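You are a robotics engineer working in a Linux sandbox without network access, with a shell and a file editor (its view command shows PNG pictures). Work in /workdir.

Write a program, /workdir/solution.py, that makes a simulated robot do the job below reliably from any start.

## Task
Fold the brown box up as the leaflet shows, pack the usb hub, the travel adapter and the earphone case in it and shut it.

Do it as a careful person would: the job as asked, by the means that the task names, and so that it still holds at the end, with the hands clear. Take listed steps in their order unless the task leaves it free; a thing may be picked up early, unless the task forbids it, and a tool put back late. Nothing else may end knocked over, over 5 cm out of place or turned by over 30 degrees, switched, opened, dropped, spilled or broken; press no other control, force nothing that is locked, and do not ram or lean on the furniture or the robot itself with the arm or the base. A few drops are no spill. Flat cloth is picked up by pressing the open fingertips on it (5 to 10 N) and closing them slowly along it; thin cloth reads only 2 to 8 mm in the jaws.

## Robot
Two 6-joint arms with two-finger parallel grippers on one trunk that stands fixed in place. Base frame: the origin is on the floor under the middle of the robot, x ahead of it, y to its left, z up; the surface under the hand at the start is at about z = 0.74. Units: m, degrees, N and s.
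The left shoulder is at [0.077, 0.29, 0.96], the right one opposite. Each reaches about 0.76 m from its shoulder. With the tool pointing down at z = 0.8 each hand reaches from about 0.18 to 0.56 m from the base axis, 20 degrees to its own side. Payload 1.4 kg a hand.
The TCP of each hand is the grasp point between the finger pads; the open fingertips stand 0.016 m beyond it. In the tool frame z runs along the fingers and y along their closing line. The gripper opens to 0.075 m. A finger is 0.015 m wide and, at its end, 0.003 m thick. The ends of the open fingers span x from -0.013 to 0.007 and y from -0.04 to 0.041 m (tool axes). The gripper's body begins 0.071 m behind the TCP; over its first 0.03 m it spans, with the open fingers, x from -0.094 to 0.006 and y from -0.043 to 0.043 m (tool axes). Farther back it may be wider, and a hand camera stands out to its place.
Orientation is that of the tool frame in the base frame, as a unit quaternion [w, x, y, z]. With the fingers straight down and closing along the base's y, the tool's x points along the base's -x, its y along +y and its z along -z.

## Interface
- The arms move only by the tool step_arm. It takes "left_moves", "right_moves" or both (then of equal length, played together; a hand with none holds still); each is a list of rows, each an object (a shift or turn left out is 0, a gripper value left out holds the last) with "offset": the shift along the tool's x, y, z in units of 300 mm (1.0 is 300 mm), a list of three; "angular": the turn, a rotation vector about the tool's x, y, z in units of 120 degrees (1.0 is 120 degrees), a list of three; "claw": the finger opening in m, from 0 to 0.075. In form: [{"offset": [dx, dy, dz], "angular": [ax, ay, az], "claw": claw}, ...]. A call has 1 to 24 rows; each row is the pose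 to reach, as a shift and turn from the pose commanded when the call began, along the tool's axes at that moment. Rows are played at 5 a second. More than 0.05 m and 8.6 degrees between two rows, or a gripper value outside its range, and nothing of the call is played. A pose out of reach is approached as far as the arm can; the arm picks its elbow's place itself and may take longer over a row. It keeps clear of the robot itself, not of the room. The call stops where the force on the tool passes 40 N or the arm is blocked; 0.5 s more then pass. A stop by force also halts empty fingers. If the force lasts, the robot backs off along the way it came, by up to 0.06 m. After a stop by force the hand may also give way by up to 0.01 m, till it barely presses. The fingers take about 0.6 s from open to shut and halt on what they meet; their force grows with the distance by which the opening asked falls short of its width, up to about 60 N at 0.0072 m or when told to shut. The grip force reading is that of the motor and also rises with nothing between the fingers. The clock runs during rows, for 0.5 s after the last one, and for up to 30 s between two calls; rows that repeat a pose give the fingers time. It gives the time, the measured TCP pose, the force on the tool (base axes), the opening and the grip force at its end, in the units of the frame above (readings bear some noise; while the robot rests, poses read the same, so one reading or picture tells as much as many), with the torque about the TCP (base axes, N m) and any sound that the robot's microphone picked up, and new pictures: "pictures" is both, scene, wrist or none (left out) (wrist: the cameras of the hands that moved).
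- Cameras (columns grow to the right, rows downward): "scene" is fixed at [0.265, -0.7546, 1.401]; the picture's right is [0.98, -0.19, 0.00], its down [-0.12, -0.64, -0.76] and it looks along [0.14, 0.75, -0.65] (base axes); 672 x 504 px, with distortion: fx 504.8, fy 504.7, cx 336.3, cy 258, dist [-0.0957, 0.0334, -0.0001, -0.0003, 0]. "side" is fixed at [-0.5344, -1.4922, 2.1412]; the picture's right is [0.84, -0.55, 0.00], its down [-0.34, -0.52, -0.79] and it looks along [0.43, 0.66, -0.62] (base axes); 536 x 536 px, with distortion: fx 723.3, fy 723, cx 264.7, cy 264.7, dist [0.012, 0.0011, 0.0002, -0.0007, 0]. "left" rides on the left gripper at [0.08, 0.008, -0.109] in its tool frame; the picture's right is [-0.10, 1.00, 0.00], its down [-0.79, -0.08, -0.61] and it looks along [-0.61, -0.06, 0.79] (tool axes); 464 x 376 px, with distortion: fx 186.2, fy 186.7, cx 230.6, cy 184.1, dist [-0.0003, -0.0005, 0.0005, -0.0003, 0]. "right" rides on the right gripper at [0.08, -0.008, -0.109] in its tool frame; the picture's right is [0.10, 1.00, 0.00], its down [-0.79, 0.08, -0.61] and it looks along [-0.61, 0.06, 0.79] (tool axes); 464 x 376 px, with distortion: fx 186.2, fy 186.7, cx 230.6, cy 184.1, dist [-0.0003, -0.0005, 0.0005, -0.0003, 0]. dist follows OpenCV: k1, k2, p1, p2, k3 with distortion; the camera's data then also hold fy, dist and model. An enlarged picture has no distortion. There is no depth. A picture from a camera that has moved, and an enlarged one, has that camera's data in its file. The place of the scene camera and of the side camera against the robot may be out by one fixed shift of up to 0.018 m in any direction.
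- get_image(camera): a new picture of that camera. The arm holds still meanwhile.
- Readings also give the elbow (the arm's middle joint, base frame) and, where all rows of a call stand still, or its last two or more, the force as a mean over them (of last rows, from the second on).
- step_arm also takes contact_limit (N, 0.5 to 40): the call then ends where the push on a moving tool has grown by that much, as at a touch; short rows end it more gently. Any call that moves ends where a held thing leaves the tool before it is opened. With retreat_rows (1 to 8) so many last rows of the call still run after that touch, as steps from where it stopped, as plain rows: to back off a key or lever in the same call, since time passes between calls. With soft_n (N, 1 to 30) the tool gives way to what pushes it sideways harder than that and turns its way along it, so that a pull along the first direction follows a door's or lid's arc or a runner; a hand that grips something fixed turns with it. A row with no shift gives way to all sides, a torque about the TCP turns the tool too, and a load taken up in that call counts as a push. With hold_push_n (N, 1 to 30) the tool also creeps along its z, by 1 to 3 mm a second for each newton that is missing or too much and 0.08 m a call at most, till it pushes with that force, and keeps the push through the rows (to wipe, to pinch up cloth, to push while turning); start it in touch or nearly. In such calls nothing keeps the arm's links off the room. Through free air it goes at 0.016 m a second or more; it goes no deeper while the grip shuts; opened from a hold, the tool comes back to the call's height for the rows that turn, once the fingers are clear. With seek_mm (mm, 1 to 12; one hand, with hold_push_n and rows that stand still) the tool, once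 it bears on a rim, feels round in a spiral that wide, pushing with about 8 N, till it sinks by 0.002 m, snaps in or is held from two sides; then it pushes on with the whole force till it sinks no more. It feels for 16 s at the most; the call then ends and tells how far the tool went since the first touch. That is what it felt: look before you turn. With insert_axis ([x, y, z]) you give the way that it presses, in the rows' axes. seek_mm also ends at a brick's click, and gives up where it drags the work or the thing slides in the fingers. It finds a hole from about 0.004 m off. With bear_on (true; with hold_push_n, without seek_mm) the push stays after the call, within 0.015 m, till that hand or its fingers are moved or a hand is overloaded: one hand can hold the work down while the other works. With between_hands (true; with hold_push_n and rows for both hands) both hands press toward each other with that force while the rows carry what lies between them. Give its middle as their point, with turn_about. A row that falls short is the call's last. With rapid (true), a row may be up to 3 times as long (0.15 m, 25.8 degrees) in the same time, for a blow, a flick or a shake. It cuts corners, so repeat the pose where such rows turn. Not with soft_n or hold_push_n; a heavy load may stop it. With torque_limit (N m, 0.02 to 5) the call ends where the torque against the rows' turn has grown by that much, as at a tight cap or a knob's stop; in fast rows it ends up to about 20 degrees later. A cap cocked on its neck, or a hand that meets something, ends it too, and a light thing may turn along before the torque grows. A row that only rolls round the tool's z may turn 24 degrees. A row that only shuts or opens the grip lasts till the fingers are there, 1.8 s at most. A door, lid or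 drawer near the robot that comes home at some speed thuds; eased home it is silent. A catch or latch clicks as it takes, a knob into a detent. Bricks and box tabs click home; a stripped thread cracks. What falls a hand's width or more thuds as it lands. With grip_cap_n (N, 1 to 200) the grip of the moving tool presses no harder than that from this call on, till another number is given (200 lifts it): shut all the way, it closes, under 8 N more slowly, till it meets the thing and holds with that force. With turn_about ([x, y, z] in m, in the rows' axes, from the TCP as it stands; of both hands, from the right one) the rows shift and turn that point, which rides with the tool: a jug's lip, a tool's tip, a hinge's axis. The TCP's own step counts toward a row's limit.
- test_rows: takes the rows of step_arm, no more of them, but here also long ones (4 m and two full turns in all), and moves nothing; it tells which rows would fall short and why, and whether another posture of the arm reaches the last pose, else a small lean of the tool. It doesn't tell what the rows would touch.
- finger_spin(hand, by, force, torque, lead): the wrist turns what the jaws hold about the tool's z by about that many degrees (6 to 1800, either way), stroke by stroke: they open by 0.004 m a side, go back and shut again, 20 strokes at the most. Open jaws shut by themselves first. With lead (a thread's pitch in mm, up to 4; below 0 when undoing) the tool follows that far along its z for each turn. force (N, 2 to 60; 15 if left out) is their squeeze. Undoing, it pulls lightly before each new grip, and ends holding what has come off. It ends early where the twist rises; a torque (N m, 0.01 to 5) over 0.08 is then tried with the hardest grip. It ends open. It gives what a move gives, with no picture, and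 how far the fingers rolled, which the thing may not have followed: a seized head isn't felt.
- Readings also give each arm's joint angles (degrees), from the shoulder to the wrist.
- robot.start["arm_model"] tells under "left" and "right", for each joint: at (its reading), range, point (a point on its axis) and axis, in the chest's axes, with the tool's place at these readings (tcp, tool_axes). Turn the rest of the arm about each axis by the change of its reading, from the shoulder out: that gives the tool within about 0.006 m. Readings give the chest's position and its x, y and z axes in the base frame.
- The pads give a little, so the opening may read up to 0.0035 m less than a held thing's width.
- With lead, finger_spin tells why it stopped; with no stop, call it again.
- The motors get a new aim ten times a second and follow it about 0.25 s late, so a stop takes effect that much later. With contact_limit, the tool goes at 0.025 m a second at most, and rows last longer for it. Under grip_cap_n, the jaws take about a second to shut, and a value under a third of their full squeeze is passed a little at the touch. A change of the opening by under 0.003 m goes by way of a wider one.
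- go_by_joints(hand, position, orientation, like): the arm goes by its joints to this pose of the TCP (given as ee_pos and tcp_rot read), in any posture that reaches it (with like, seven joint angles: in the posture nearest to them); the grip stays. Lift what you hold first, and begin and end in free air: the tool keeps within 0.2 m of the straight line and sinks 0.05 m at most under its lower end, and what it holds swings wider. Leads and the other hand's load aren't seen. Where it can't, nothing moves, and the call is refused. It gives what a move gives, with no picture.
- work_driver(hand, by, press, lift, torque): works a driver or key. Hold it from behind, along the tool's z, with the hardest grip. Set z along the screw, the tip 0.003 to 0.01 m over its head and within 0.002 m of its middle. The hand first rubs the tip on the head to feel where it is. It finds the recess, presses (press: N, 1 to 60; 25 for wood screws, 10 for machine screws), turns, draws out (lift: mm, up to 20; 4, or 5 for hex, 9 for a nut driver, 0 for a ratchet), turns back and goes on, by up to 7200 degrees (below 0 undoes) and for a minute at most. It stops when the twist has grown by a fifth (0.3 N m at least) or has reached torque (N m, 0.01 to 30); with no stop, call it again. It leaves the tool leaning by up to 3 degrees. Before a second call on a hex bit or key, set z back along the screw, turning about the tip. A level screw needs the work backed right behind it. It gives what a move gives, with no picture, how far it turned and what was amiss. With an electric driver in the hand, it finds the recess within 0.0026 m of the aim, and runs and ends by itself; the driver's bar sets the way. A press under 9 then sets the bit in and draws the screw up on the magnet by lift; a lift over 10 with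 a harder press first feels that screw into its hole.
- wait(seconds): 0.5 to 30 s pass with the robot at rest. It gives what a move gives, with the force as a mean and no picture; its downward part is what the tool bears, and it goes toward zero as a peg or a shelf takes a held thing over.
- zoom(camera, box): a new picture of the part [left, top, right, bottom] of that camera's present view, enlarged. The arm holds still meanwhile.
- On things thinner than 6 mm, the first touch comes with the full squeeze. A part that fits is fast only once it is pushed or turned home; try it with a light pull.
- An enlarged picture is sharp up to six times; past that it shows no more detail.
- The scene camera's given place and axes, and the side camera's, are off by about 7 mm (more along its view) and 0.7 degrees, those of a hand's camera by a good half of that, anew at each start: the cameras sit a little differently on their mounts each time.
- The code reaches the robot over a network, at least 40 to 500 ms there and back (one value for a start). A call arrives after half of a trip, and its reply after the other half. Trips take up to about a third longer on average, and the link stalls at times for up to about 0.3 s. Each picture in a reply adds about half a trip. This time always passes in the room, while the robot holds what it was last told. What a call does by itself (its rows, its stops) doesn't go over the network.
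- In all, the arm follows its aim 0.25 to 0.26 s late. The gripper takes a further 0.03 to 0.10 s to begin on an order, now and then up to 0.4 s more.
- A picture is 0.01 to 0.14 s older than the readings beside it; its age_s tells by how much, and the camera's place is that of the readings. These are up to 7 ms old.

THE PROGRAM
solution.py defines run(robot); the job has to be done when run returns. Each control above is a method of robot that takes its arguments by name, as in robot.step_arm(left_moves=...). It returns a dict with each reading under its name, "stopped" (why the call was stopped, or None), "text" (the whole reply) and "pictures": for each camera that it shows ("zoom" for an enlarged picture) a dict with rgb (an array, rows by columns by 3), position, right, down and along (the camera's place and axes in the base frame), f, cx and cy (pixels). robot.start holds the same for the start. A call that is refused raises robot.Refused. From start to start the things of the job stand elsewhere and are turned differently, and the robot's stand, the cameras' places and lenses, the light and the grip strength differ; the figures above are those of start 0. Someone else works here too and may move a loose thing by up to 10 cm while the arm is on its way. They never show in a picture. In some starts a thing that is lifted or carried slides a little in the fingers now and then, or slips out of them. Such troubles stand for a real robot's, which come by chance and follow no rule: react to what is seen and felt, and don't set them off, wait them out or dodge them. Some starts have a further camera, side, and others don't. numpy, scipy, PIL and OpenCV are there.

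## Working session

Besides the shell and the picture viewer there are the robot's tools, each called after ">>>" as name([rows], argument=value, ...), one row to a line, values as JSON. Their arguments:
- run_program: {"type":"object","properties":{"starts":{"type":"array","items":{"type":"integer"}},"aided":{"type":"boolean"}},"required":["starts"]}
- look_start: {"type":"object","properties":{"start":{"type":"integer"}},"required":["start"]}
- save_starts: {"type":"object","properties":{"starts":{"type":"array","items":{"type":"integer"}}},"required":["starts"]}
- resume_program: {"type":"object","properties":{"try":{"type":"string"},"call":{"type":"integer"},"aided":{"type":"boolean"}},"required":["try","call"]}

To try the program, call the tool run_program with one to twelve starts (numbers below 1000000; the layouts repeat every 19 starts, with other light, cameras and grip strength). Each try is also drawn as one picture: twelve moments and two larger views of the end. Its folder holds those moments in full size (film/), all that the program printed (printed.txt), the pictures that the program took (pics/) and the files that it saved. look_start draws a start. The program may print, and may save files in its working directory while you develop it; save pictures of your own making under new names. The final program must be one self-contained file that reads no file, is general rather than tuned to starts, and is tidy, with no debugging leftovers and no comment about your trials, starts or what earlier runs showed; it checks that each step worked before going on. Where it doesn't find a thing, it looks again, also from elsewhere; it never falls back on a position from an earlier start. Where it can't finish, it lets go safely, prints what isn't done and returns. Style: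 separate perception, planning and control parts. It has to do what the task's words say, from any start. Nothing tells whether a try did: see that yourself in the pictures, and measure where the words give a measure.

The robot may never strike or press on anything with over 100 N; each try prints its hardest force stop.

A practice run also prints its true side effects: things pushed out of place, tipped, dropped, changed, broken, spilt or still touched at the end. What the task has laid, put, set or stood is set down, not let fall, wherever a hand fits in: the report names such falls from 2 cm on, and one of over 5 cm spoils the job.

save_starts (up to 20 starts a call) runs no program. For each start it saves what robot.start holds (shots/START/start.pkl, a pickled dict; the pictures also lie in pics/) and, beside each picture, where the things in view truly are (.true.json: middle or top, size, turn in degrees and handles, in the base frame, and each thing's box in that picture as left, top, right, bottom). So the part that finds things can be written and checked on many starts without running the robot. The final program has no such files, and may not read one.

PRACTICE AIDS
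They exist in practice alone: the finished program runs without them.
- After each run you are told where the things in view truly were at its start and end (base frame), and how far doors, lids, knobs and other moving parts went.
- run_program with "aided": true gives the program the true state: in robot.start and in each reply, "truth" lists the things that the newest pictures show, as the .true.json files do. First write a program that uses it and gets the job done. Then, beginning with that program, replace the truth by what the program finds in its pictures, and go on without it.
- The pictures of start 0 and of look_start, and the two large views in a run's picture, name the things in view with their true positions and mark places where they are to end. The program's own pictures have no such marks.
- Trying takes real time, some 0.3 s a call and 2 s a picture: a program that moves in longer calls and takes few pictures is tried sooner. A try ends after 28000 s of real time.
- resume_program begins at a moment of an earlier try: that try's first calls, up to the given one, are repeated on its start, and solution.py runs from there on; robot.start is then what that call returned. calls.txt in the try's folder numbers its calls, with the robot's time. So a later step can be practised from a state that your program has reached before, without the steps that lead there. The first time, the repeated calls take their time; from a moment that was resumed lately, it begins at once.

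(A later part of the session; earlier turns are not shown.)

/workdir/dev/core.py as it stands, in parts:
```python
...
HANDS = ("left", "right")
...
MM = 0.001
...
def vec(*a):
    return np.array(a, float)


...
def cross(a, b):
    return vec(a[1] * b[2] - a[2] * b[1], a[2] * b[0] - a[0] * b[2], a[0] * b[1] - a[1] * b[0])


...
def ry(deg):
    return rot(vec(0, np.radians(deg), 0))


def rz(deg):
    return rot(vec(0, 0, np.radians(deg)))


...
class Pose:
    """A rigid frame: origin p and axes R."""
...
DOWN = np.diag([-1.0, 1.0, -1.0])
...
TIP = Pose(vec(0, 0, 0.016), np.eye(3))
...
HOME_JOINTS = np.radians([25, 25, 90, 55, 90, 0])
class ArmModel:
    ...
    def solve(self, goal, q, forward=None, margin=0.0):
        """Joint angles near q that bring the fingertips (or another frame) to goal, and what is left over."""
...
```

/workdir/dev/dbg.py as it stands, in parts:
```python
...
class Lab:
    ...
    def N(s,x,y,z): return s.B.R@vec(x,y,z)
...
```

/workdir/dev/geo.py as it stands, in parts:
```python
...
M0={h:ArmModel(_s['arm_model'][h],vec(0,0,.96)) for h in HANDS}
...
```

```bash
cd /workdir; ls; ls dev; cat dev/core.py
```

```text
dev
pics
runs
sheet.py
shots
solution.py
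start0
t.py
__pycache__
cal.pkl
calib.pkl
cl1.py
cl2.py
clear.pkl
clear2.pkl
clear_a.pkl
core.py
ctl.py
dbg.py
e1.py
exp.py
geo.py
k.pkl
kin.py
lib0.py
mkcal.py
ortho.py
reach.py
spheres.pkl
t.py
t2.py
vis.py
import cv2
import numpy as np

HANDS = ("left", "right")
TABLE_Z = 0.74
MM = 0.001


# ---------------------------------------------------------------- geometry

def vec(*a):
    return np.array(a, float)


def unit(v):
    v = np.asarray(v, float)
    return v / np.linalg.norm(v)


def cross(a, b):
    return vec(a[1] * b[2] - a[2] * b[1], a[2] * b[0] - a[0] * b[2], a[0] * b[1] - a[1] * b[0])


def rot(v):
    """Rotation matrix of a rotation vector."""
    return cv2.Rodrigues(np.asarray(v, float))[0]


def rotvec(R):
    """Rotation vector of a rotation matrix."""
    v = 0.5 * vec(R[2, 1] - R[1, 2], R[0, 2] - R[2, 0], R[1, 0] - R[0, 1])
    s, c = np.linalg.norm(v), 0.5 * (np.trace(R) - 1)
    if s > 1e-6:
        return v * np.arctan2(s, c) / s
    return v if c > 0 else cv2.Rodrigues(R)[0].ravel()


def rx(deg):
    return rot(vec(np.radians(deg), 0, 0))


def ry(deg):
    return rot(vec(0, np.radians(deg), 0))


def rz(deg):
    return rot(vec(0, 0, np.radians(deg)))


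def nearest_rotation(M):
    u, _, v = np.linalg.svd(M)
    return u @ v


def from_quat(q):
    w, x, y, z = unit(q)
    return np.array([[1 - 2 * (y * y + z * z), 2 * (x * y - z * w), 2 * (x * z + y * w)],
                     [2 * (x * y + z * w), 1 - 2 * (x * x + z * z), 2 * (y * z - x * w)],
                     [2 * (x * z - y * w), 2 * (y * z + x * w), 1 - 2 * (x * x + y * y)]])


def to_quat(R):
    v = rotvec(R)
    a = np.linalg.norm(v)
    return [float(np.cos(a / 2))] + (v * 0.5 * np.sinc(a / 2 / np.pi)).tolist()


class Pose:
    """A rigid frame: origin p and axes R."""

    def __init__(self, p, R):
        self.p, self.R = np.asarray(p, float), R

    def __mul__(self, other):
        return Pose(self.p + self.R @ other.p, self.R @ other.R)

    def __call__(self, points):
        return np.asarray(points, float) @ self.R.T + self.p

    def inv(self):
        return Pose(-self.R.T @ self.p, self.R.T)

    def shifted(self, d):
        return Pose(self.p + d, self.R)

    def toward(self, other, t):
        return Pose(self.p + (other.p - self.p) * t, self.R @ rot(rotvec(self.R.T @ other.R) * t))

    def gap(self, other):
        """Distance and angle (degrees) to another frame."""
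        return np.linalg.norm(other.p - self.p), np.degrees(np.linalg.norm(rotvec(self.R.T @ other.R)))


DOWN = np.diag([-1.0, 1.0, -1.0])


# ---------------------------------------------------------------- arm model

JOINTS = [0, 1, 3, 4, 5, 6]
TIP = Pose(vec(0, 0, 0.016), np.eye(3))
LEAST_ELBOW = np.radians(42)
HOME_JOINTS = np.radians([25, 25, 90, 55, 90, 0])


class ArmModel:
    """Kinematics as the motors read them, and as the hand camera shows them to be."""

    # joint zeros, base shift, base tilt, sag, link lengths, camera shift, camera turn
    PRIOR = np.r_[0.02, 0.02, 0.02, 0.10, 0.05, 0.05, [0.02] * 3, [0.02] * 3,
                  0.001, 0.002, 0.006, 0.006, [0.003] * 2, [0.004] * 3, [0.006] * 3]

    def __init__(self, model, chest):
        self.zero = np.radians(np.array(model["at"])[JOINTS])
        self.limits = np.radians(np.array(model["range"])[JOINTS])
        self.points = np.array(model["point"])[JOINTS] + chest
        self.axes = np.array([unit(a) for a in np.array(model["axis"])[JOINTS]])
        self.tool = Pose(np.array(model["tcp"]) + chest, nearest_rotation(np.array(model["tool_axes"]).T))
        self.errors = np.zeros(len(self.PRIOR))
        self.mount = None

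    def chain(self, q):
        """The TCP, and each joint's point and axis."""
        R, t = np.eye(3), np.zeros(3)
        points, axes = [], []
        for a, p, d in zip(self.axes, self.points, q - self.zero):
            points.append(R @ p + t)
            axes.append(R @ a)
            R = R @ rot(a * d)
            t = points[-1] - R @ p
        return Pose(t, R) * self.tool, np.array(points), np.array(axes)

    def read_tcp(self, q):
        return self.chain(q)[0]

    def true_tcp(self, q, errors=None):
        e = self.errors if errors is None else errors
        tcp, points, axes = self.chain(q)
        centres = np.array([(points[1] + points[2]) / 2, (points[2] + points[3]) / 2, points[4],
                            tcp(vec(-0.044, 0, -0.1))])
        weights = vec(13.7, 9.8, 6.9, 8.8)
        q = q + e[:6]
        for j in range(1, 5):
            first = min(j - 1, 3)
            lever = weights[first:] @ (centres[first:] - points[j])
            q[j] += e[11 + j] * (axes[j][1] * lever[0] - axes[j][0] * lever[1])
        tcp, points, _ = self.chain(q)
        p = tcp.p + e[16] * unit(points[2] - points[1]) + e[17] * unit(points[3] - points[2])
        tilt = rot(e[9:12])
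        return Pose(self.points[0] + tilt @ (p - self.points[0]) + e[6:9], tilt @ tcp.R)

    def tip(self, q):
        return self.true_tcp(q) * TIP

    def true_mount(self, errors=None):
        e = self.errors if errors is None else errors
        return Pose(self.mount.p + e[18:21], rot(e[21:24]) @ self.mount.R)

    def camera(self, q, errors=None):
        return self.true_tcp(q, errors) * self.true_mount(errors)

    def solve(self, goal, q, forward=None, margin=0.0):
        """Joint angles near q that bring the fingertips (or another frame) to goal, and what is left over."""
        forward = forward or self.tip
        low, high = self.limits[:, 0] + margin, self.limits[:, 1] - margin
        if margin:
            low[2] = LEAST_ELBOW
        for _ in range(40):
            now = forward(q)
            miss = np.r_[goal.p - now.p, 0.2 * rotvec(goal.R @ now.R.T)]
            if np.linalg.norm(miss) < 2e-5:
                break
            _, points, axes = self.chain(q)
            J = np.vstack([np.cross(axes, now.p - points).T, 0.2 * axes.T])
            step = np.linalg.solve(J.T @ J + 2e-5 * np.eye(6), J.T @ miss)
            q = np.clip(q + step * min(1, 0.3 / np.abs(step).max()), low, high)
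        return q, np.linalg.norm(miss)


# ---------------------------------------------------------------- control

class Trouble(Exception):
    """A step did not work."""


class Arms:
    """Moves both arms along paths of true fingertip poses, making up for the joints' friction."""

    LAG_UP = np.radians([0.60, 1.40, 1.10, 1.35, 1.35, 1.02])
    LAG_DOWN = np.radians([0.65, 1.70, 1.25, 1.45, 1.25, 1.02])
    PLAY = np.radians(0.15)
    STIFFNESS = vec(80, 80, 80, 10, 10, 10)

    def __init__(self, robot):
        self.robot, self.reply = robot, robot.start
        chest = np.round(robot.start["chest position"], 3)
        self.model = {h: ArmModel(robot.start["arm_model"][h], chest) for h in HANDS}
        self.command = {h: self.motors(h) for h in HANDS}
        self.goal = dict(self.command)
        self.force = {h: np.zeros(3) for h in HANDS}

    def motors(self, hand):
        r, m = self.reply, self.model[hand]
        read = Pose(r[hand + "_ee_pos"], from_quat(r[hand + "_tcp_rot"]))
        return m.solve(read, np.radians(np.array(r[hand + "_joint angles"])[JOINTS]), m.read_tcp)[0]

    def links(self, hand):
        """The joints' angles behind the gears' play."""
        q = self.motors(hand)
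        return q - self.PLAY * np.clip((self.command[hand] - q) / (0.6 * self.LAG_UP), -1, 1)

    def tip(self, hand):
        return self.model[hand].tip(self.links(hand))

    def aim(self, hand):
        return self.model[hand].tip(self.goal[hand])

    def width(self, hand):
        return self.reply[hand + "_width"]

    def take(self, reply):
        self.reply = reply
        return reply

    def anchor(self, hand):
        """Make the commanded pose a known one."""
        q = self.motors(hand)
        tcp = self.model[hand].read_tcp(q)
        self.take(self.robot.go_by_joints(hand=hand, position=tcp.p.tolist(), orientation=to_quat(tcp.R)))
        self.command[hand] = self.goal[hand] = q
        self.force[hand] = np.zeros(3)

    def strain(self, hand, q, force):
        """How far the command has to lead the joints for the fingertips to exert this force."""
        tcp, points, axes = self.model[hand].chain(q)
        return np.cross(axes, tcp(TIP.p) - points) @ force / self.STIFFNESS

    def commands(self, hand, path, forces, touching):
        at = self.goal[hand] if touching else self.links(hand)
        load = self.strain(hand, self.goal[hand], self.force[hand])
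        command, out = self.command[hand] - load, []
        for q, force in zip(path, forces):
            moves = np.abs(q - at) > np.radians(0.12)
            lag = np.where(q > at, self.LAG_UP, -self.LAG_DOWN)
            if not out:
                out.append(np.where(moves, at + 0.85 * lag, command) + load)
            command, at = np.where(moves, q + lag, command), np.where(moves, q, at)
            out.append(command + self.strain(hand, q, force))
        return out

    def play(self, paths, forces, claw=None, rest=1, touching=(), **options):
        """Run joint paths, one row a point."""
        claw = claw or {}
        todo = {h: self.commands(h, path, forces[h], h in touching or self.force[h].any()) for h, path in paths.items()}
        rows = [{h: self.command[h] for h in todo}]
        for i in range(max(map(len, todo.values())) + rest):
            a, b = rows[-1], {h: c[min(i, len(c) - 1)] for h, c in todo.items()}
            gaps = [self.model[h].read_tcp(a[h]).gap(self.model[h].read_tcp(b[h])) for h in todo]
            n = int(max(max(d / 0.044, t / 7.8) for d, t in gaps)) + 1
            rows += [{h: a[h] + (b[h] - a[h]) * (k + 1) / n for h in todo} for k in range(n)]
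        for i in range(1, len(rows), 24):
            part, moves = rows[i:i + 24], {}
            for h in todo:
                back = self.model[h].read_tcp(self.command[h]).inv()
                steps = [back * self.model[h].read_tcp(row[h]) for row in part]
                moves[h + "_moves"] = [{"offset": (s.p / 0.3).tolist(),
                                        "angular": (np.degrees(rotvec(s.R)) / 120).tolist(),
                                        **({"claw": claw[h]} if h in claw else {})} for s in steps]
            reply = self.take(self.robot.step_arm(**moves, **options))
            self.command.update(part[-1])
            if reply["stopped"] or "out of reach" in reply["text"]:
                for h in todo:
                    self.anchor(h)
                raise Trouble(reply["stopped"] or "a pose is out of reach")
        for h in paths:
            self.goal[h], self.force[h] = paths[h][-1], forces[h][-1]

    def follow(self, ways, step=0.02, turn=6.0, **options):
        """Move fingertips through lists of poses, each alone or with the force to exert there.

        The lists of two hands are played in step."""
        ways = {h: [p if isinstance(p, tuple) else (p, np.zeros(3)) for p in (w if isinstance(w, list) else [w])]
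                for h, w in ways.items()}
        count = max(map(len, ways.values()))
        ways = {h: [(self.aim(h), self.force[h])] + w + [w[-1]] * (count - len(w)) for h, w in ways.items()}
        paths, forces = {h: [self.goal[h]] for h in ways}, {h: [] for h in ways}
        for i in range(count):
            legs = {h: w[i] + w[i + 1] for h, w in ways.items()}
            n = 1 + int(max(max(a.gap(b)[0] / step, a.gap(b)[1] / turn, np.linalg.norm(g - f) / 3)
                            for a, f, b, g in legs.values()))
            for h, (a, f, b, g) in legs.items():
                for t in np.arange(1, n + 1) / n:
                    q, miss = self.model[h].solve(a.toward(b, t), paths[h][-1], margin=0.05)
                    if miss > 0.004:
                        raise Trouble("a pose is out of the %s arm's reach (%d, %s, %s)" % (h, i, miss, np.degrees(q)))
                    paths[h].append(q)
                    forces[h].append(f + (g - f) * t)
        self.play({h: p[1:] for h, p in paths.items()}, forces, **options)

    def settle(self, hand, within=0.0012, tries=3):
        """Take out what friction has left of the last free move."""
        for _ in range(tries):
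            if self.tip(hand).gap(self.aim(hand))[0] < within:
                return
            miss = np.clip(self.goal[hand] - self.links(hand), -0.02, 0.02)
            lag = np.where(miss > 0, self.LAG_UP, -self.LAG_DOWN)
            ahead = self.command[hand] - self.links(hand)
            command = np.where(ahead * np.sign(miss) > 0.6 * np.abs(lag), self.command[hand] + miss,
                               self.goal[hand] + 0.9 * lag)
            self.send(hand, np.where(np.abs(miss) > np.radians(0.12), command, self.command[hand]))

    def send(self, hand, command):
        m = self.model[hand]
        s = m.read_tcp(self.command[hand]).inv() * m.read_tcp(command)
        rows = [{"offset": (s.p * k / 0.3).tolist(), "angular": (np.degrees(rotvec(s.R)) * k / 120).tolist()}
                for k in (0.5, 1, 1)]
        self.take(self.robot.step_arm(**{hand + "_moves": rows}))
        self.command[hand] = command

    def grip(self, hand, width, rows=4, **options):
        self.take(self.robot.step_arm(**{hand + "_moves": [{"claw": width}] * rows}, **options))
```

```bash
cd /workdir; cat dev/dbg.py; cat dev/exp.py; cat dev/geo.py
```

```text
from core import *
import pickle,os,sys
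from PIL import Image
np.set_printoptions(precision=1,suppress=True,linewidth=200)
SHORT={'right side':'Rs','left side':'Ls','right front ear':'Rfe','left front ear':'Lfe','right back ear':'Rbe','left back ear':'Lbe','front wall':'fw','wall top':'top','inner wall':'in','back wall':'bw','lid':'lid','right lid wing':'Rw','left lid wing':'Lw','lid flap':'flap'}
class Spy:
    """wraps the robot; counts calls, keeps the truth"""
    def __init__(s,robot):
        s._r=robot; s.start=robot.start; s.Refused=robot.Refused; s.n=0; s.truth={}; s.fresh=set(); s.note(robot.start)
    def note(s,r):
        s.fresh=set()
        for t in r.get('truth',[]): s.truth[t['name']]=t; s.fresh.add(t['name'])
        for l in r['text'].split('\n'):
            if not l.startswith(('left_','right_','chest','clock','left joints','right joints','stops so','a new pic')) and 'of its own' not in l and l.strip(): print('  MSG',s.n,l[:200])
    def __getattr__(s,k):
        def f(**a):
            r=getattr(s._r,k)(**a); s.n+=1; s.note(r); return r
        return f
    def box(s):
        t=s.truth['brown box']; return Pose(t['centre'][:2]+[TABLE_Z],rz(t['yaw']-180))
    def state(s):
        t=s.truth.get('brown box')
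        if t is None: return ''
        return f"box {t['centre']} {(t['yaw'])%360-180:.0f} tilt {t['tilt']} "+' '.join(f"{v}={s.truth['brown box '+k]['now']:.0f}" for k,v in SHORT.items() if 'brown box '+k in s.fresh and abs(s.truth['brown box '+k]['now'])>0.4)
class Lab:
    def __init__(s,robot,st=None,resume=None):
        s.r=Spy(robot); s.shots=[]; s.base=0
        if resume:
            d=pickle.load(open(resume,'rb')); 
            if 'arm_model' not in robot.start: robot.start['arm_model']=d['arm_model']
            s.a=Arms(s.r); s.a.model=d['model']; s.a.command=d['command']; s.a.goal=d['goal']; s.a.force=d['force']; s.B=d['B']; s.r.n=d['n']; s.r.truth={**d['truth'],**s.r.truth}; s.cams=d['cams']
        else:
            s.a=Arms(s.r); cal=pickle.load(open('/workdir/dev/calib.pkl','rb'))
            for h in HANDS:
                s.a.model[h].errors,s.a.model[h].mount=cal[st,h]; s.a.anchor(h)
            s.B=s.r.box(); s.cams={k:{x:y for x,y in v.items() if x!='rgb'} for k,v in robot.start['pictures'].items()}
    def mark(s,name):
        pickle.dump(dict(model=s.a.model,command=s.a.command,goal=s.a.goal,force=s.a.force,B=s.B,n=s.r.n,truth=s.r.truth,cams=s.cams,arm_model=s.r.start['arm_model']),open(f'at_{s.r.n}.pkl','wb')); print('MARK',name,s.r.n)
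    def P(s,x,y,z,R): return s.B*Pose(vec(x,y,z)*MM,R)
    def N(s,x,y,z): return s.B.R@vec(x,y,z)
    def say(s,tag='',hands=HANDS):
        o=f'[{s.r.n}] {tag}: '
        for h in hands:
            t=s.B.inv()*s.a.tip(h); g=s.B.inv()*s.a.aim(h); o+=f"{h[0]} {t.p*1000} e{(t.p-g.p)*1000} F{np.round(s.a.reply[h+'_wrist_force']).astype(int)} w{s.a.width(h)*1000:.1f} "
        print(o+s.r.state())
    def view(s,cam='scene',at=(0,0,20),half=0.17,tag=''):
        p=s.cams[cam]; Q=s.B(vec(*at)*MM)-p['position']; z=Q@p['along']; u=p['cx']+p['f']*(Q@p['right'])/z; v=p['cy']+p['f']*(Q@p['down'])/z; w=p['f']*half/z
        W,H=2*p['cx'],2*p['cy']; u=np.clip(u,w,W-w-10); v=np.clip(v,w*.75,H-w*.75-14)
        s.keep(s.r.zoom(camera=cam,box=[float(u-w),float(v-w*.75),float(u+w),float(v+w*.75)])['pictures']['zoom']['rgb'],tag)
    def hand(s,h,tag=''): s.keep(s.r.get_image(camera=h)['pictures'][h]['rgb'],tag)
    def hz(s,h,box,tag=''): s.keep(s.r.zoom(camera=h,box=[float(b) for b in box])['pictures']['zoom']['rgb'],tag)
    def keep(s,im,tag):
        im=im.astype(np.float32); im=np.clip(255*(im/max(60,np.percentile(im,99)))**0.8,0,255).astype(np.uint8)
        im=cv2.resize(im,(500,375),interpolation=cv2.INTER_AREA); cv2.putText(im,f'{s.r.n} {tag}',(4,16),0,0.55,(255,255,0),1); s.shots.append(im)
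    def done(s):
        if not s.shots: return
        c=min(4,len(s.shots)) if len(s.shots)>6 else min(3,len(s.shots)); S=s.shots+[s.shots[0]*0]*(-len(s.shots)%c)
        im=Image.fromarray(np.vstack([np.hstack(S[i:i+c]) for i in range(0,len(S),c)])); im.save('sheet.png')
        try: im.save('/workdir/pics/last.png')
        except Exception as e: print(e)
def guarded(f):
    def run(robot):
        import traceback
        box=[]
        Image.new('RGB',(20,20)).save('/workdir/pics/last.png')
        try: f(robot,box)
        except Exception: print(traceback.format_exc()[-700:])
        for L in box: L.done()
    return run
from dbg import *
@guarded
def run(robot,keep):
    L=Lab(robot,resume='/workdir/runs/021_start0/at_7.pkl'); keep.append(L); a=L.a
    P=L.P;N=L.N
    for lean,push,down,side in ((8,4,4,25),(8,4,8,25),(8,8,8,25),(8,8,8,5),(20,4,4,25),(20,8,8,25),(28,6,6,25),(3,8,8,25)):
        RS=rx(-side)@ry(lean)@rz(-90)@DOWN
        def F(x,y,z): return P(x,y,z,RS)*Pose(vec(-0.006,-0.0375,0),np.eye(3))
        def tip(): return (L.B.inv()*a.tip('left'))(vec(.006,.0375,0))[[0,2]]*1000
        def ang(): L.hz('left',(240,140,300,185),f'{lean} {push} {down}'); return L.r.truth['brown box left side']['now']
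        try:
            Y=70
            a.follow({'left':[F(130,Y,20),F(137,Y,15),F(137,Y,5)]},step=0.01)
            a.follow({'left':[F(136,Y,-1),(F(130,Y,-1),N(-2,0,0))]},step=0.003); o=[tip()]
            a.follow({'left':[(F(130,Y,-1),N(-3,0,-down)),(F(130,Y,-1),N(-push,0,-down))]},step=0.006); o.append(tip())
            t=np.radians(10)
            a.follow({'left':[(F(130,Y,-1),N(-push,0,0)),(F(80+50*np.cos(t),Y,50*np.sin(t)-1),N(-push*np.cos(t),0,2.5-push*np.sin(t)))]},step=0.004); o+=[tip(),ang()]
            print(lean,push,down,side,*o,np.round(a.reply['left_wrist_force']))
            a.follow({'left':[F(131,Y,10),F(140,Y,12)]},step=0.01)
        except Trouble as e: print(lean,e)
from core import *
import pickle
SP=np.array([(0,0,0,-5,7,1,1),(0,-10,0,-28,13,1,1),(0,-35,6,-50,14,1,1),(0,-65,8,-60,12,1,1),(0,-92,8,-63,10,1,1),(0,-5,10,-62,17,1,1),(0,-10,30,-88,20,1,0),(0,0,0,-120,32,0,0),(0,0,0,-160,32,0,0),(0,55,0,-125,8,0,0),(0,90,0,-130,17,0,0),(0,-45,0,-100,20,0,0),
 (1,0,0,0,33,0,0),(1,0,0,36,33,0,0),(2,0,0,0,45,0,0),(2,35,0,0,35,0,0),(3,0,0,0,45,0,0),(3,-60,0,0,35,0,0),(3,-120,0,0,35,0,0)],float)
_m=SP[:,5]>0
REAL=(np.r_[SP[:,0],SP[_m,0]].astype(int),np.r_[SP[:,1:4],SP[_m,1:4]*[1,-1,1]],np.r_[SP[:,4],SP[_m,4]],np.r_[SP[:,6],-SP[_m,6]])
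*FIT,BODY=pickle.load(open('/workdir/dev/spheres.pkl','rb'))
def frames(m,q):
    tcp,p,a=m.chain(q); u=unit(p[3]-p[2])
    return [tcp*TIP,Pose(p[5],np.c_[a[4],cross(a[5],a[4]),a[5]]),Pose(p[4],np.c_[a[4],a[3],cross(a[4],a[3])]),Pose(p[3],np.c_[u,a[3],cross(u,a[3])])]
def balls(F,w,S):
    l,C,r,j=S; C=C+np.outer(j*w*500,vec(0,1,0))
    return np.array([F[k].p*1000+F[k].R@c for k,c in zip(l,C)]),r
def clearance(M,q,w):
    """real gap, fitted gap, body gap left, right (mm)"""
    F={h:frames(M[h],q[h]) for h in HANDS}; o=[]
    for S in (REAL,FIT):
        (a,r),(b,_)=[balls(F[h],w[h],S) for h in HANDS]
        o.append((np.linalg.norm(a[:,None]-b[None],axis=-1)-r[:,None]-r[None]).min())
    for c in (a,b):
        dx=c[:,0]-BODY[0]; dz=np.maximum(BODY[1]-c[:,2],c[:,2]-BODY[2])
        o.append((np.where((dx>0)&(dz>0),np.hypot(dx,dz),np.maximum(dx,dz))-r).min())
    return np.array(o)
_s=pickle.load(open('/workdir/shots/0/start.pkl','rb'))
M0={h:ArmModel(_s['arm_model'][h],vec(0,0,.96)) for h in HANDS}
def check(B,l,r,wl=0,wr=0):
    q={};s=''
    for h,p in zip(HANDS,(l,r)):
        q[h],e=M0[h].solve(B*Pose(vec(*p[:3])*MM,p[3]),HOME_JOINTS,margin=0.05)
        s+=f"{h[0]} {np.degrees(q[h]).astype(int)}{' MISS %.0f'%(e*1000) if e>1e-3 else ''} "
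    return s+str(clearance(M0,q,{'left':wl,'right':wr}).astype(int))
```

```bash
cd /workdir; cat dev/vis.py; cat dev/mkcal.py; cat dev/reach.py
```

```text
from ctl import *
import cv2
HALF=[(0,192.3),(27.3,192.3),(29,195.2),(60,195.2),(61.5,192.3),(75.3,192.3),(78.5,138),(82.3,137.6),(82.3,88),(84.3,88),(84.3,142.2),(120,142.2),(129.7,122.4),(129.7,83.3),(131.5,83.3),(131.5,-83.3),(129.7,-83.3),(129.7,-120.5),(119.7,-140.6),(84,-140.6),(84,-83.3),(81,-83.3),(81,-137.4),(77.2,-137.4),(77.2,-143),(84.6,-144.6),(94.1,-150.7),(103.4,-160.9),(111.6,-174.4),(118.8,-189.8),(118.8,-275.6),(77.3,-290.7),(77.2,-298.6),(71.5,-299),(60,-340.8),(0,-340.8)]
OUT=A(HALF+[(-x,y) for x,y in HALF[::-1]][1:])/1000
def samples(step=0.004):
    P=[];N=[];E=[]
    for k,(a,b) in enumerate(zip(OUT[:-1],OUT[1:])):
        L=np.linalg.norm(b-a)
        if L<0.009: continue
        m=(a+b)/2
        if 0.08<abs(m[0])<0.086 and abs(a[0]-b[0])<0.001: continue
        d=(b-a)/L; n=max(1,int((L-0.004)/step))
        for i in range(n):
            P.append(a+d*(0.002+(L-0.004)*(i+.5)/n)); N.append([-d[1],d[0]]); E.append(k)
    P=A(P);N=A(N)
    return np.c_[P,np.full(len(P),0.003)],np.c_[N,np.zeros(len(N))],A(E)
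SP,SN,SE=samples()
def cam_of(p): return A(p['position'],float),ortho(np.c_[p['right'],p['down'],p['along']])
def ortho(R):
    u,_,v=np.linalg.svd(R); return u@v
def pix(p,c,R,P):
    Q=(P-c)@R; z=np.maximum(Q[...,2],1e-3); x=Q[...,0]/z; y=Q[...,1]/z
    if 'dist' in p:
        k1,k2,p1,p2,k3=p['dist']; r=np.minimum(x*x+y*y,3); g=1+k1*r+k2*r*r+k3*r**3
        x,y=x*g+2*p1*x*y+p2*(r+2*x*x),y*g+p1*(r+2*y*y)+2*p2*x*y
    return np.stack([p['cx']+p['f']*x,p['cy']+p.get('fy',p['f'])*y],-1)
def feats(rgb):
    f=cv2.GaussianBlur(rgb.astype(np.float32),(0,0),0.7)
    return f
def find_edges(f,uv,n,rad):
    t=np.arange(-rad-3,rad+3.01,0.5,dtype=np.float32)
    g=(uv[:,None]+n[:,None]*t[None,:,None]).astype(np.float32)
    h,w=f.shape[:2]; ok=(g[...,0]>0)&(g[...,0]<w-1)&(g[...,1]>0)&(g[...,1]<h-1)
    v=cv2.remap(f,g[...,0],g[...,1],cv2.INTER_LINEAR)
    s=v.sum(-1)+10; br=(v[...,0]-v[...,2])/s
    k=6
    ins=br[:,:-2*k]; out=br[:,2*k:]
    good=(ins>0.12)&(ins<0.36)&(out<0.02)&ok[:,:-2*k]&ok[:,2*k:]
    F=v[...,0]-0.85*v[...,2]
    gr=(F[:,k-2:-k-2]-F[:,k+2:-k+2])/s[:,:-2*k]
    sc=np.where(good,gr*(1-0.3*np.abs(t[k:-k])/rad),0); j=sc.argmax(1); i=np.arange(len(j))
    val=sc[i,j]>0.04
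    W=F[i[:,None],j[:,None]+np.arange(2*k+1)]
    fr=np.clip((W-W[:,-2:].mean(1,keepdims=True))/(W[:,:2].mean(1,keepdims=True)-W[:,-2:].mean(1,keepdims=True)+1e-6),-0.2,1.2)
    d=t[j]-0.25+fr.sum(1)*0.5
    return d,val
def fit_cam(p,c,R,B,rads=(30,20,12,6,3,2,2)):
    f=feats(p['rgb']); P=SP@B[1].T+B[0]; N=SN@B[1].T; T=np.cross([0,0,1],N)
    for rad in rads:
        uv=pix(p,c,R,P); t=pix(p,c,R,P+T*1e-3)-uv; t/=np.linalg.norm(t,axis=1)[:,None]+1e-9
        n=np.c_[-t[:,1],t[:,0]]; n*=np.sign(((pix(p,c,R,P+N*1e-3)-uv)*n).sum(1))[:,None]
        d,ok=find_edges(f,uv,n,rad); ok&=((P-c)@R[:,2])>0.03
        if ok.sum()<10: return None
        m=uv+n*d[:,None]
        for it in range(4):
            u=pix(p,c,R,P); r=((m-u)*n).sum(1)[ok]
            J=np.stack([((pix(p,c+e[:3],Rv(e[3:])@R,P)-u)*n).sum(1)[ok]/1e-5 for e in np.eye(6)*1e-5],1)
            w=1/(1+(r/max(0.4,rad/4))**2)
            H=J.T@(J*w[:,None]); x=np.linalg.solve(H+np.diag([1e4]*3+[1e2]*3)*rad,J.T@(w*r))
            c=c+x[:3]; R=Rv(x[3:])@R
    return dict(c=c,R=R,H=H,r=r,ok=ok,m=m,n=n)
def draw(p,c,R,B,fit=None,k=2):
    im=cv2.resize(np.clip((p['rgb']/255.)**0.7*255,0,255).astype(np.uint8),None,fx=k,fy=k,interpolation=cv2.INTER_CUBIC)
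    for u in pix(p,c,R,SP@B[1].T+B[0]):
        if np.abs(u).max()<3000: cv2.circle(im,tuple(np.round((u+.5)*k-.5).astype(int)),1,(255,0,0),-1)
    if fit:
        for u in fit['m'][fit['ok']]: cv2.circle(im,tuple(np.round((u+.5)*k-.5).astype(int)),1,(0,255,0),-1)
    return im
def boxof(r):
    t=[x for x in r['truth'] if x['name']=='brown box'][0]
    return A(t['centre'][:2]+[0.74]),Rz(t['yaw']-180)
from core import *
import pickle
np.set_printoptions(precision=2,suppress=True,linewidth=200)
D=pickle.load(open('cal.pkl','rb'))
out={}
for run,st in (('007_start0',0),('007_start4',4)):
  s=pickle.load(open(f'../shots/{st}/start.pkl','rb'))
  for h in HANDS:
    m=ArmModel(s['arm_model'][h],vec(0,0,.96)); M=[];C=[]
    for r,p,F,c in D[run,h]:
        C.append(Pose(p['position'],nearest_rotation(np.c_[p['right'],p['down'],p['along']])))
        M.append(Pose(r[h+'_ee_pos'],from_quat(r[h+'_tcp_rot'])).inv()*C[-1])
    m.mount=Pose(np.mean([x.p for x in M],0),nearest_rotation(np.mean([x.R for x in M],0)))
    dat=[]
    for (r,p,F,c),cam in zip(D[run,h],C):
        q=m.solve(cam*m.mount.inv(),c[h][1],m.read_tcp)[0]
        if np.abs(q-c[h][1]).max()>0.1: continue
        q=q-Arms.PLAY*np.clip((c[h][0]-q)/(0.6*Arms.LAG_UP),-1,1)
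        dat.append((q,F,np.linalg.cholesky(np.linalg.inv(np.linalg.inv(F['H'])*0.3**2+np.diag([0.0003**2]*3+[0.001**2]*3))).T))
    def res(x):
        o=[]
        for q,F,L in dat:
            c=m.camera(q,x); o.append(L@np.r_[F['c']-c.p,rotvec(F['R']@c.R.T)])
        return np.concatenate(o+[x/m.PRIOR])
    x=m.errors.copy()
    for it in range(4):
        r=res(x); J=np.stack([(res(x+e)-r)/1e-6 for e in np.eye(len(x))*1e-6],1); x-=np.linalg.lstsq(J,r,rcond=None)[0]
    m.errors=x; q=np.radians(np.array(s[h+'_joint angles'])[JOINTS])
    print(run,h,(res(x)**2).sum()/2,x/m.PRIOR,'start tcp err',(m.true_tcp(q).p-m.read_tcp(q).p)*1000,'cam',x[18:21]*1000,np.sqrt(np.diag(np.linalg.inv(J.T@J)))[18:21]*1000)
    out[st,h]=(x,m.mount)
pickle.dump(out,open('calib.pkl','wb'))
from dbg import *
s=pickle.load(open('/workdir/shots/0/start.pkl','rb'))
M={h:ArmModel(s['arm_model'][h],vec(0,0,.96)) for h in HANDS}
def ik(h,p,R):
    m=M[h]; q,e=m.solve(Pose(p,R)*TIP.inv(),HOME_JOINTS,m.read_tcp)
    return np.degrees(q),e,np.degrees(min((q-m.limits[:,0]).min(),(m.limits[:,1]-q).min()))
if __name__=='__main__':
  for name,R in (('down',DOWN),('rz90',rz(90)@DOWN),('rz-90',rz(-90)@DOWN),('rx-30 rz90',rx(-30)@rz(90)@DOWN),('rx-30 rz-90',rx(-30)@rz(-90)@DOWN),('ry20 rx-30 rz-90',ry(20)@rx(-30)@rz(-90)@DOWN)):
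    print(name)
    for z in (0.74,0.82):
      for y in (0.15,0.05,-0.05):
        print('  z',z,'y',y,' '.join(('%3d'%r[2] if r[1]<1e-3 else '  -') for r in (ik('left',vec(x,y,z),R) for x in np.arange(0.16,0.62,0.04))))
```

View /workdir/start0/pics/000_scene.png

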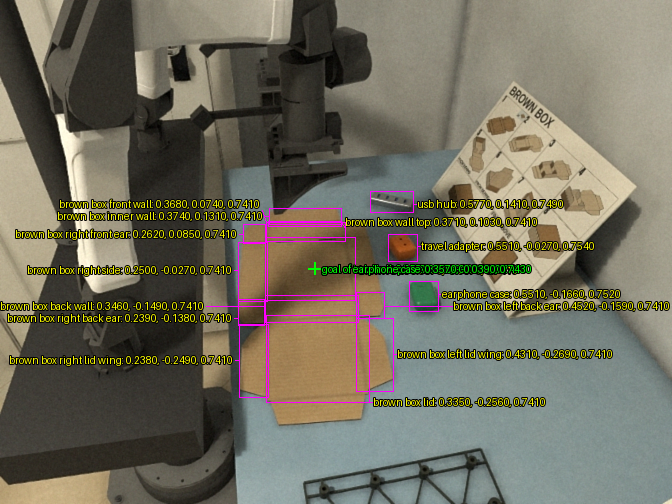

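```bash
cd /workdir; ls pics | head -80; python3 -c "
import json
d=json.load(open('shots/0/pics/000_scene.true.json'))
for t in d['things']: print(t)
"
```

```text
a.png
last.png
sheet0.png
sheet1.png
sheet2.png
sheet3.png
z0.png
z1.png
{'name': 'brown box', 'centre': [0.357, -0.037, 0.741], 'size': [0.163, 0.173, 0.003], 'yaw': 174.0, 'tilt': 0, 'foot_top_z': [0.74, 0.743], 'box': [265, 237, 355, 300]}
{'name': 'usb hub', 'centre': [0.577, 0.141, 0.749], 'size': [0.095, 0.032, 0.018], 'yaw': -31.0, 'tilt': 0, 'foot_top_z': [0.74, 0.758], 'box': [370, 191, 413, 212]}
{'name': 'brown box inside', 'top': [0.357, -0.039, 0.743], 'size': [0.136, 0.136], 'yaw': 174.0}
{'name': 'travel adapter', 'centre': [0.551, -0.027, 0.754], 'size': [0.052, 0.04, 0.028], 'yaw': 99.0, 'tilt': 0, 'foot_top_z': [0.74, 0.768], 'box': [388, 234, 417, 261]}
{'name': 'earphone case', 'centre': [0.551, -0.166, 0.752], 'size': [0.062, 0.044, 0.024], 'yaw': 84.0, 'tilt': 0, 'foot_top_z': [0.74, 0.764], 'box': [409, 281, 438, 311]}
{'name': 'brown box right front ear', 'centre': [0.262, 0.085, 0.741], 'handles': [[0.268, 0.107, 0.741]], 'moves': 'turns', 'axis': [0.99, -0.1, 0.0], 'pivot': [0.258, 0.056, 0.741], 'now': -0.0, 'shut_open': [90.0, 0.0], 'box': [243, 224, 265, 243]}
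{'name': 'brown box back wall', 'centre': [0.346, -0.149, 0.741], 'moves': 'turns', 'axis': [-0.99, 0.1, 0.0], 'pivot': [0.348, -0.124, 0.741], 'now': -0.0, 'shut_open': [90.0, 0.0], 'box': [265, 295, 358, 322]}
{'name': 'brown box inner wall', 'centre': [0.374, 0.131, 0.741], 'handles': [[0.376, 0.148, 0.741]], 'moves': 'turns', 'axis': [0.99, -0.1, 0.0], 'pivot': [0.372, 0.106, 0.741], 'now': -0.0, 'shut_open': [90.0, 0.0], 'box': [269, 208, 341, 224]}
{'name': 'brown box wall top', 'centre': [0.371, 0.103, 0.741], 'moves': 'turns', 'axis': [0.99, -0.1, 0.0], 'pivot': [0.371, 0.1, 0.741], 'now': -0.0, 'shut_open': [90.0, 0.0], 'box': [268, 221, 341, 226]}
{'name': 'brown box right back ear', 'centre': [0.239, -0.138, 0.741], 'handles': [[0.241, -0.16, 0.741]], 'moves': 'turns', 'axis': [-0.99, 0.1, 0.0], 'pivot': [0.241, -0.109, 0.741], 'now': 0.0, 'shut_open': [90.0, 0.0], 'box': [238, 299, 264, 325]}
{'name': 'brown box front wall', 'centre': [0.368, 0.074, 0.741], 'moves': 'turns', 'axis': [0.99, -0.1, 0.0], 'pivot': [0.366, 0.049, 0.741], 'now': -0.0, 'shut_open': [90.0, 0.0], 'box': [266, 222, 345, 241]}
{'name': 'brown box lid', 'centre': [0.335, -0.256, 0.741], 'moves': 'turns', 'axis': [-0.99, 0.1, 0.0], 'pivot': [0.343, -0.174, 0.741], 'now': 0.0, 'shut_open': [90.0, 0.0], 'box': [266, 315, 369, 402]}
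{'name': 'brown box right lid wing', 'centre': [0.238, -0.249, 0.741], 'handles': [[0.222, -0.259, 0.741]], 'moves': 'turns', 'axis': [0.1, 0.99, 0.0], 'pivot': [0.258, -0.248, 0.741], 'now': 0.0, 'shut_open': [90.0, 0.0], 'box': [239, 324, 268, 397]}
{'name': 'brown box right side', 'centre': [0.25, -0.027, 0.741], 'moves': 'turns', 'axis': [0.1, 0.99, 0.0], 'pivot': [0.276, -0.029, 0.741], 'now': -0.0, 'shut_open': [90.0, 0.0], 'box': [238, 242, 267, 301]}
{'name': 'brown box left back ear', 'centre': [0.452, -0.159, 0.741], 'handles': [[0.44, -0.18, 0.741]], 'moves': 'turns', 'axis': [-0.99, 0.1, 0.0], 'pivot': [0.456, -0.131, 0.741], 'now': 0.0, 'shut_open': [90.0, 0.0], 'box': [356, 292, 384, 318]}
{'name': 'brown box left lid wing', 'centre': [0.431, -0.269, 0.741], 'handles': [[0.445, -0.282, 0.741]], 'moves': 'turns', 'axis': [-0.1, -0.99, 0.0], 'pivot': [0.412, -0.263, 0.741], 'now': 0.0, 'shut_open': [90.0, 0.0], 'box': [356, 318, 393, 391]}
```

```bash
cd /workdir/dev; python3 - <<'E'
import re
s=open('core.py').read()
s=s.replace('''self.force = {h: np.zeros(3) for h in HANDS}''','''self.force = {h: FREE for h in HANDS}''')
s=s.replace('''        self.force[hand] = np.zeros(3)
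''','''        self.force[hand] = FREE
''')
s=s.replace('''"""How far the command has to lead the joints for the fingertips to exert this force."""''','''"""How far the command has to lead the joints for the fingertips to exert this force and torque."""''')
s=s.replace('''return np.cross(axes, tcp(TIP.p) - points) @ force / self.STIFFNESS''','''return (np.cross(axes, tcp(TIP.p) - points) @ force[:3] + axes @ force[3:]) / self.STIFFNESS''')
s=s.replace('''else (p, np.zeros(3)) for p''','''else (p, FREE) for p''')
s=s.replace('''class Trouble(Exception):''','''FREE = np.zeros(6)


def wrench(force, lever=(0, 0, 0)):
    """A force that acts at a lever from the middle of the fingertips."""
    return np.r_[force, cross(lever, force)]


class Trouble(Exception):''')
open('core.py','w').write(s)
s=open('dbg.py').read()
s=s.replace("def N(s,x,y,z): return s.B.R@vec(x,y,z)","def N(s,x,y,z,at=(0,0,0)): return wrench(s.B.R@vec(x,y,z),s.B.R@vec(*at)*MM)")
open('dbg.py','w').write(s)
E
cat > t.py <<'E'
from geo import *
B=Pose(vec(.357,-.037,.74),rz(-6))
for h in HANDS:
  for yaw in (-90,90):
    for X,rolls in ((100,(2.5,-15,-30)),(-100,(-2.5,15,30))):
      for Y in (-40,0,40):
        o=[]
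        for r in rolls:
            q,e=M0[h].solve(B*Pose(vec(X,Y,0)*MM,ry(r)@rz(yaw)@DOWN),HOME_JOINTS,margin=.05); o.append(f"{np.degrees(q).astype(int)} {e*1000:.0f}")
        print(h,yaw,X,Y,*o)
E
python3 t.py
```

```text
left -90 100 -40 [ 47  90  42  85  88 -48] 270 [ 51  77  42  59 100 -45] 73 [ 54  65  62  31 112 -45] 0
left -90 100 0 [ 44  85  42  85  88 -51] 213 [ 48  66  54  47 100 -48] 0 [ 51  58  77  22 110 -48] 0
left -90 100 40 [ 41  78  42  77  88 -54] 115 [ 44  59  68  39  99 -52] 0 [ 48  52  88  15 109 -51] 0
left -90 -100 -40 [ 66  51  82  44  92 -29] 0 [ 60  62  62  63  77 -36] 0 [ 56  79  42  85  67 -43] 43
left -90 -100 0 [ 63  45  94  38  92 -32] 0 [ 57  55  77  56  78 -39] 0 [ 53  68  56  76  68 -46] 0
left -90 -100 40 [ 60  39 105  33  92 -35] 0 [ 53  49  89  51  78 -43] 0 [ 49  61  70  70  69 -50] 0
left 90 100 -40 [ 40  77  42  74  87 115] 95 [ 43  58  71  38  99 115] 42 [ 47  51  91  13 109 115] 44
left 90 100 0 [ 36  69  47  65  88 115] 20 [ 40  53  81  32  98 115] 29 [ 43  47 100   7 107 115] 30
left 90 100 40 [ 32  63  59  59  88 115] 5 [ 35  48  89  27  97 115] 14 [ 38  43 107   2 105 115] 15
left 90 -100 -40 [ 58  38 108  31  91 115] 99 [ 52  48  91  50  79 115] 74 [ 48  60  73  69  70 115] 49
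left 90 -100 0 [ 54  33 117  27  91 115] 85 [ 48  43 100  47  79 115] 60 [ 44  55  83  65  71 115] 35
left 90 -100 40 [ 50  29 125  24  91 115] 68 [ 44  39 108  44  80 115] 43 [ 40  51  91  62  73 115] 20
right -90 100 -40 [ 23  49  87  45  88 115] 14 [ 26  39 109  19  98 115] 25 [ 30  35 123  -4 107 115] 28
right -90 100 0 [ 27  53  79  49  88 115] 30 [ 31  42 101  23  99 115] 41 [ 35  39 116   0 109 115] 45
right -90 100 40 [ 31  58  69  54  88 115] 44 [ 35  47  93  28  99 115] 56 [ 39  43 108   6 111 115] 60
right -90 -100 -40 [ 45  21 138  18  91 115] 95 [ 37  31 124  35  79 115] 63 [ 32  42 110  51  71 115] 35
right -90 -100 0 [ 50  26 130  22  92 115] 111 [ 42  34 116  38  78 115] 80 [ 37  45 103  53  69 115] 52
right -90 -100 40 [ 53  31 121  26  92 115] 124 [ 46  39 108  41  78 115] 95 [ 41  49  94  56  68 115] 66
right 90 100 -40 [ 32  59  66  55  88 -51] 0 [ 36  48  90  29 100 -48] 0 [ 40  44 105   8 111 -47] 0
right 90 100 0 [ 35  67  51  62  88 -48] 0 [ 40  53  79  35 100 -44] 0 [ 44  49  95  15 112 -43] 0
right 90 100 40 [ 39  77  42  75  88 -44] 90 [ 43  60  66  43 101 -41] 0 [ 47  54  83  22 113 -40] 0
right 90 -100 -40 [ 55  33 117  27  92 -28] 0 [ 48  40 105  42  77 -36] 0 [ 42  50  92  57  67 -45] 0
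right 90 -100 0 [ 58  38 107  32  92 -25] 0 [ 51  46  95  46  77 -33] 0 [ 46  56  81  62  66 -41] 0
right 90 -100 40 [ 60  44  95  38  92 -23] 0 [ 54  52  83  52  77 -30] 0 [ 49  62  67  67  65 -38] 0
```

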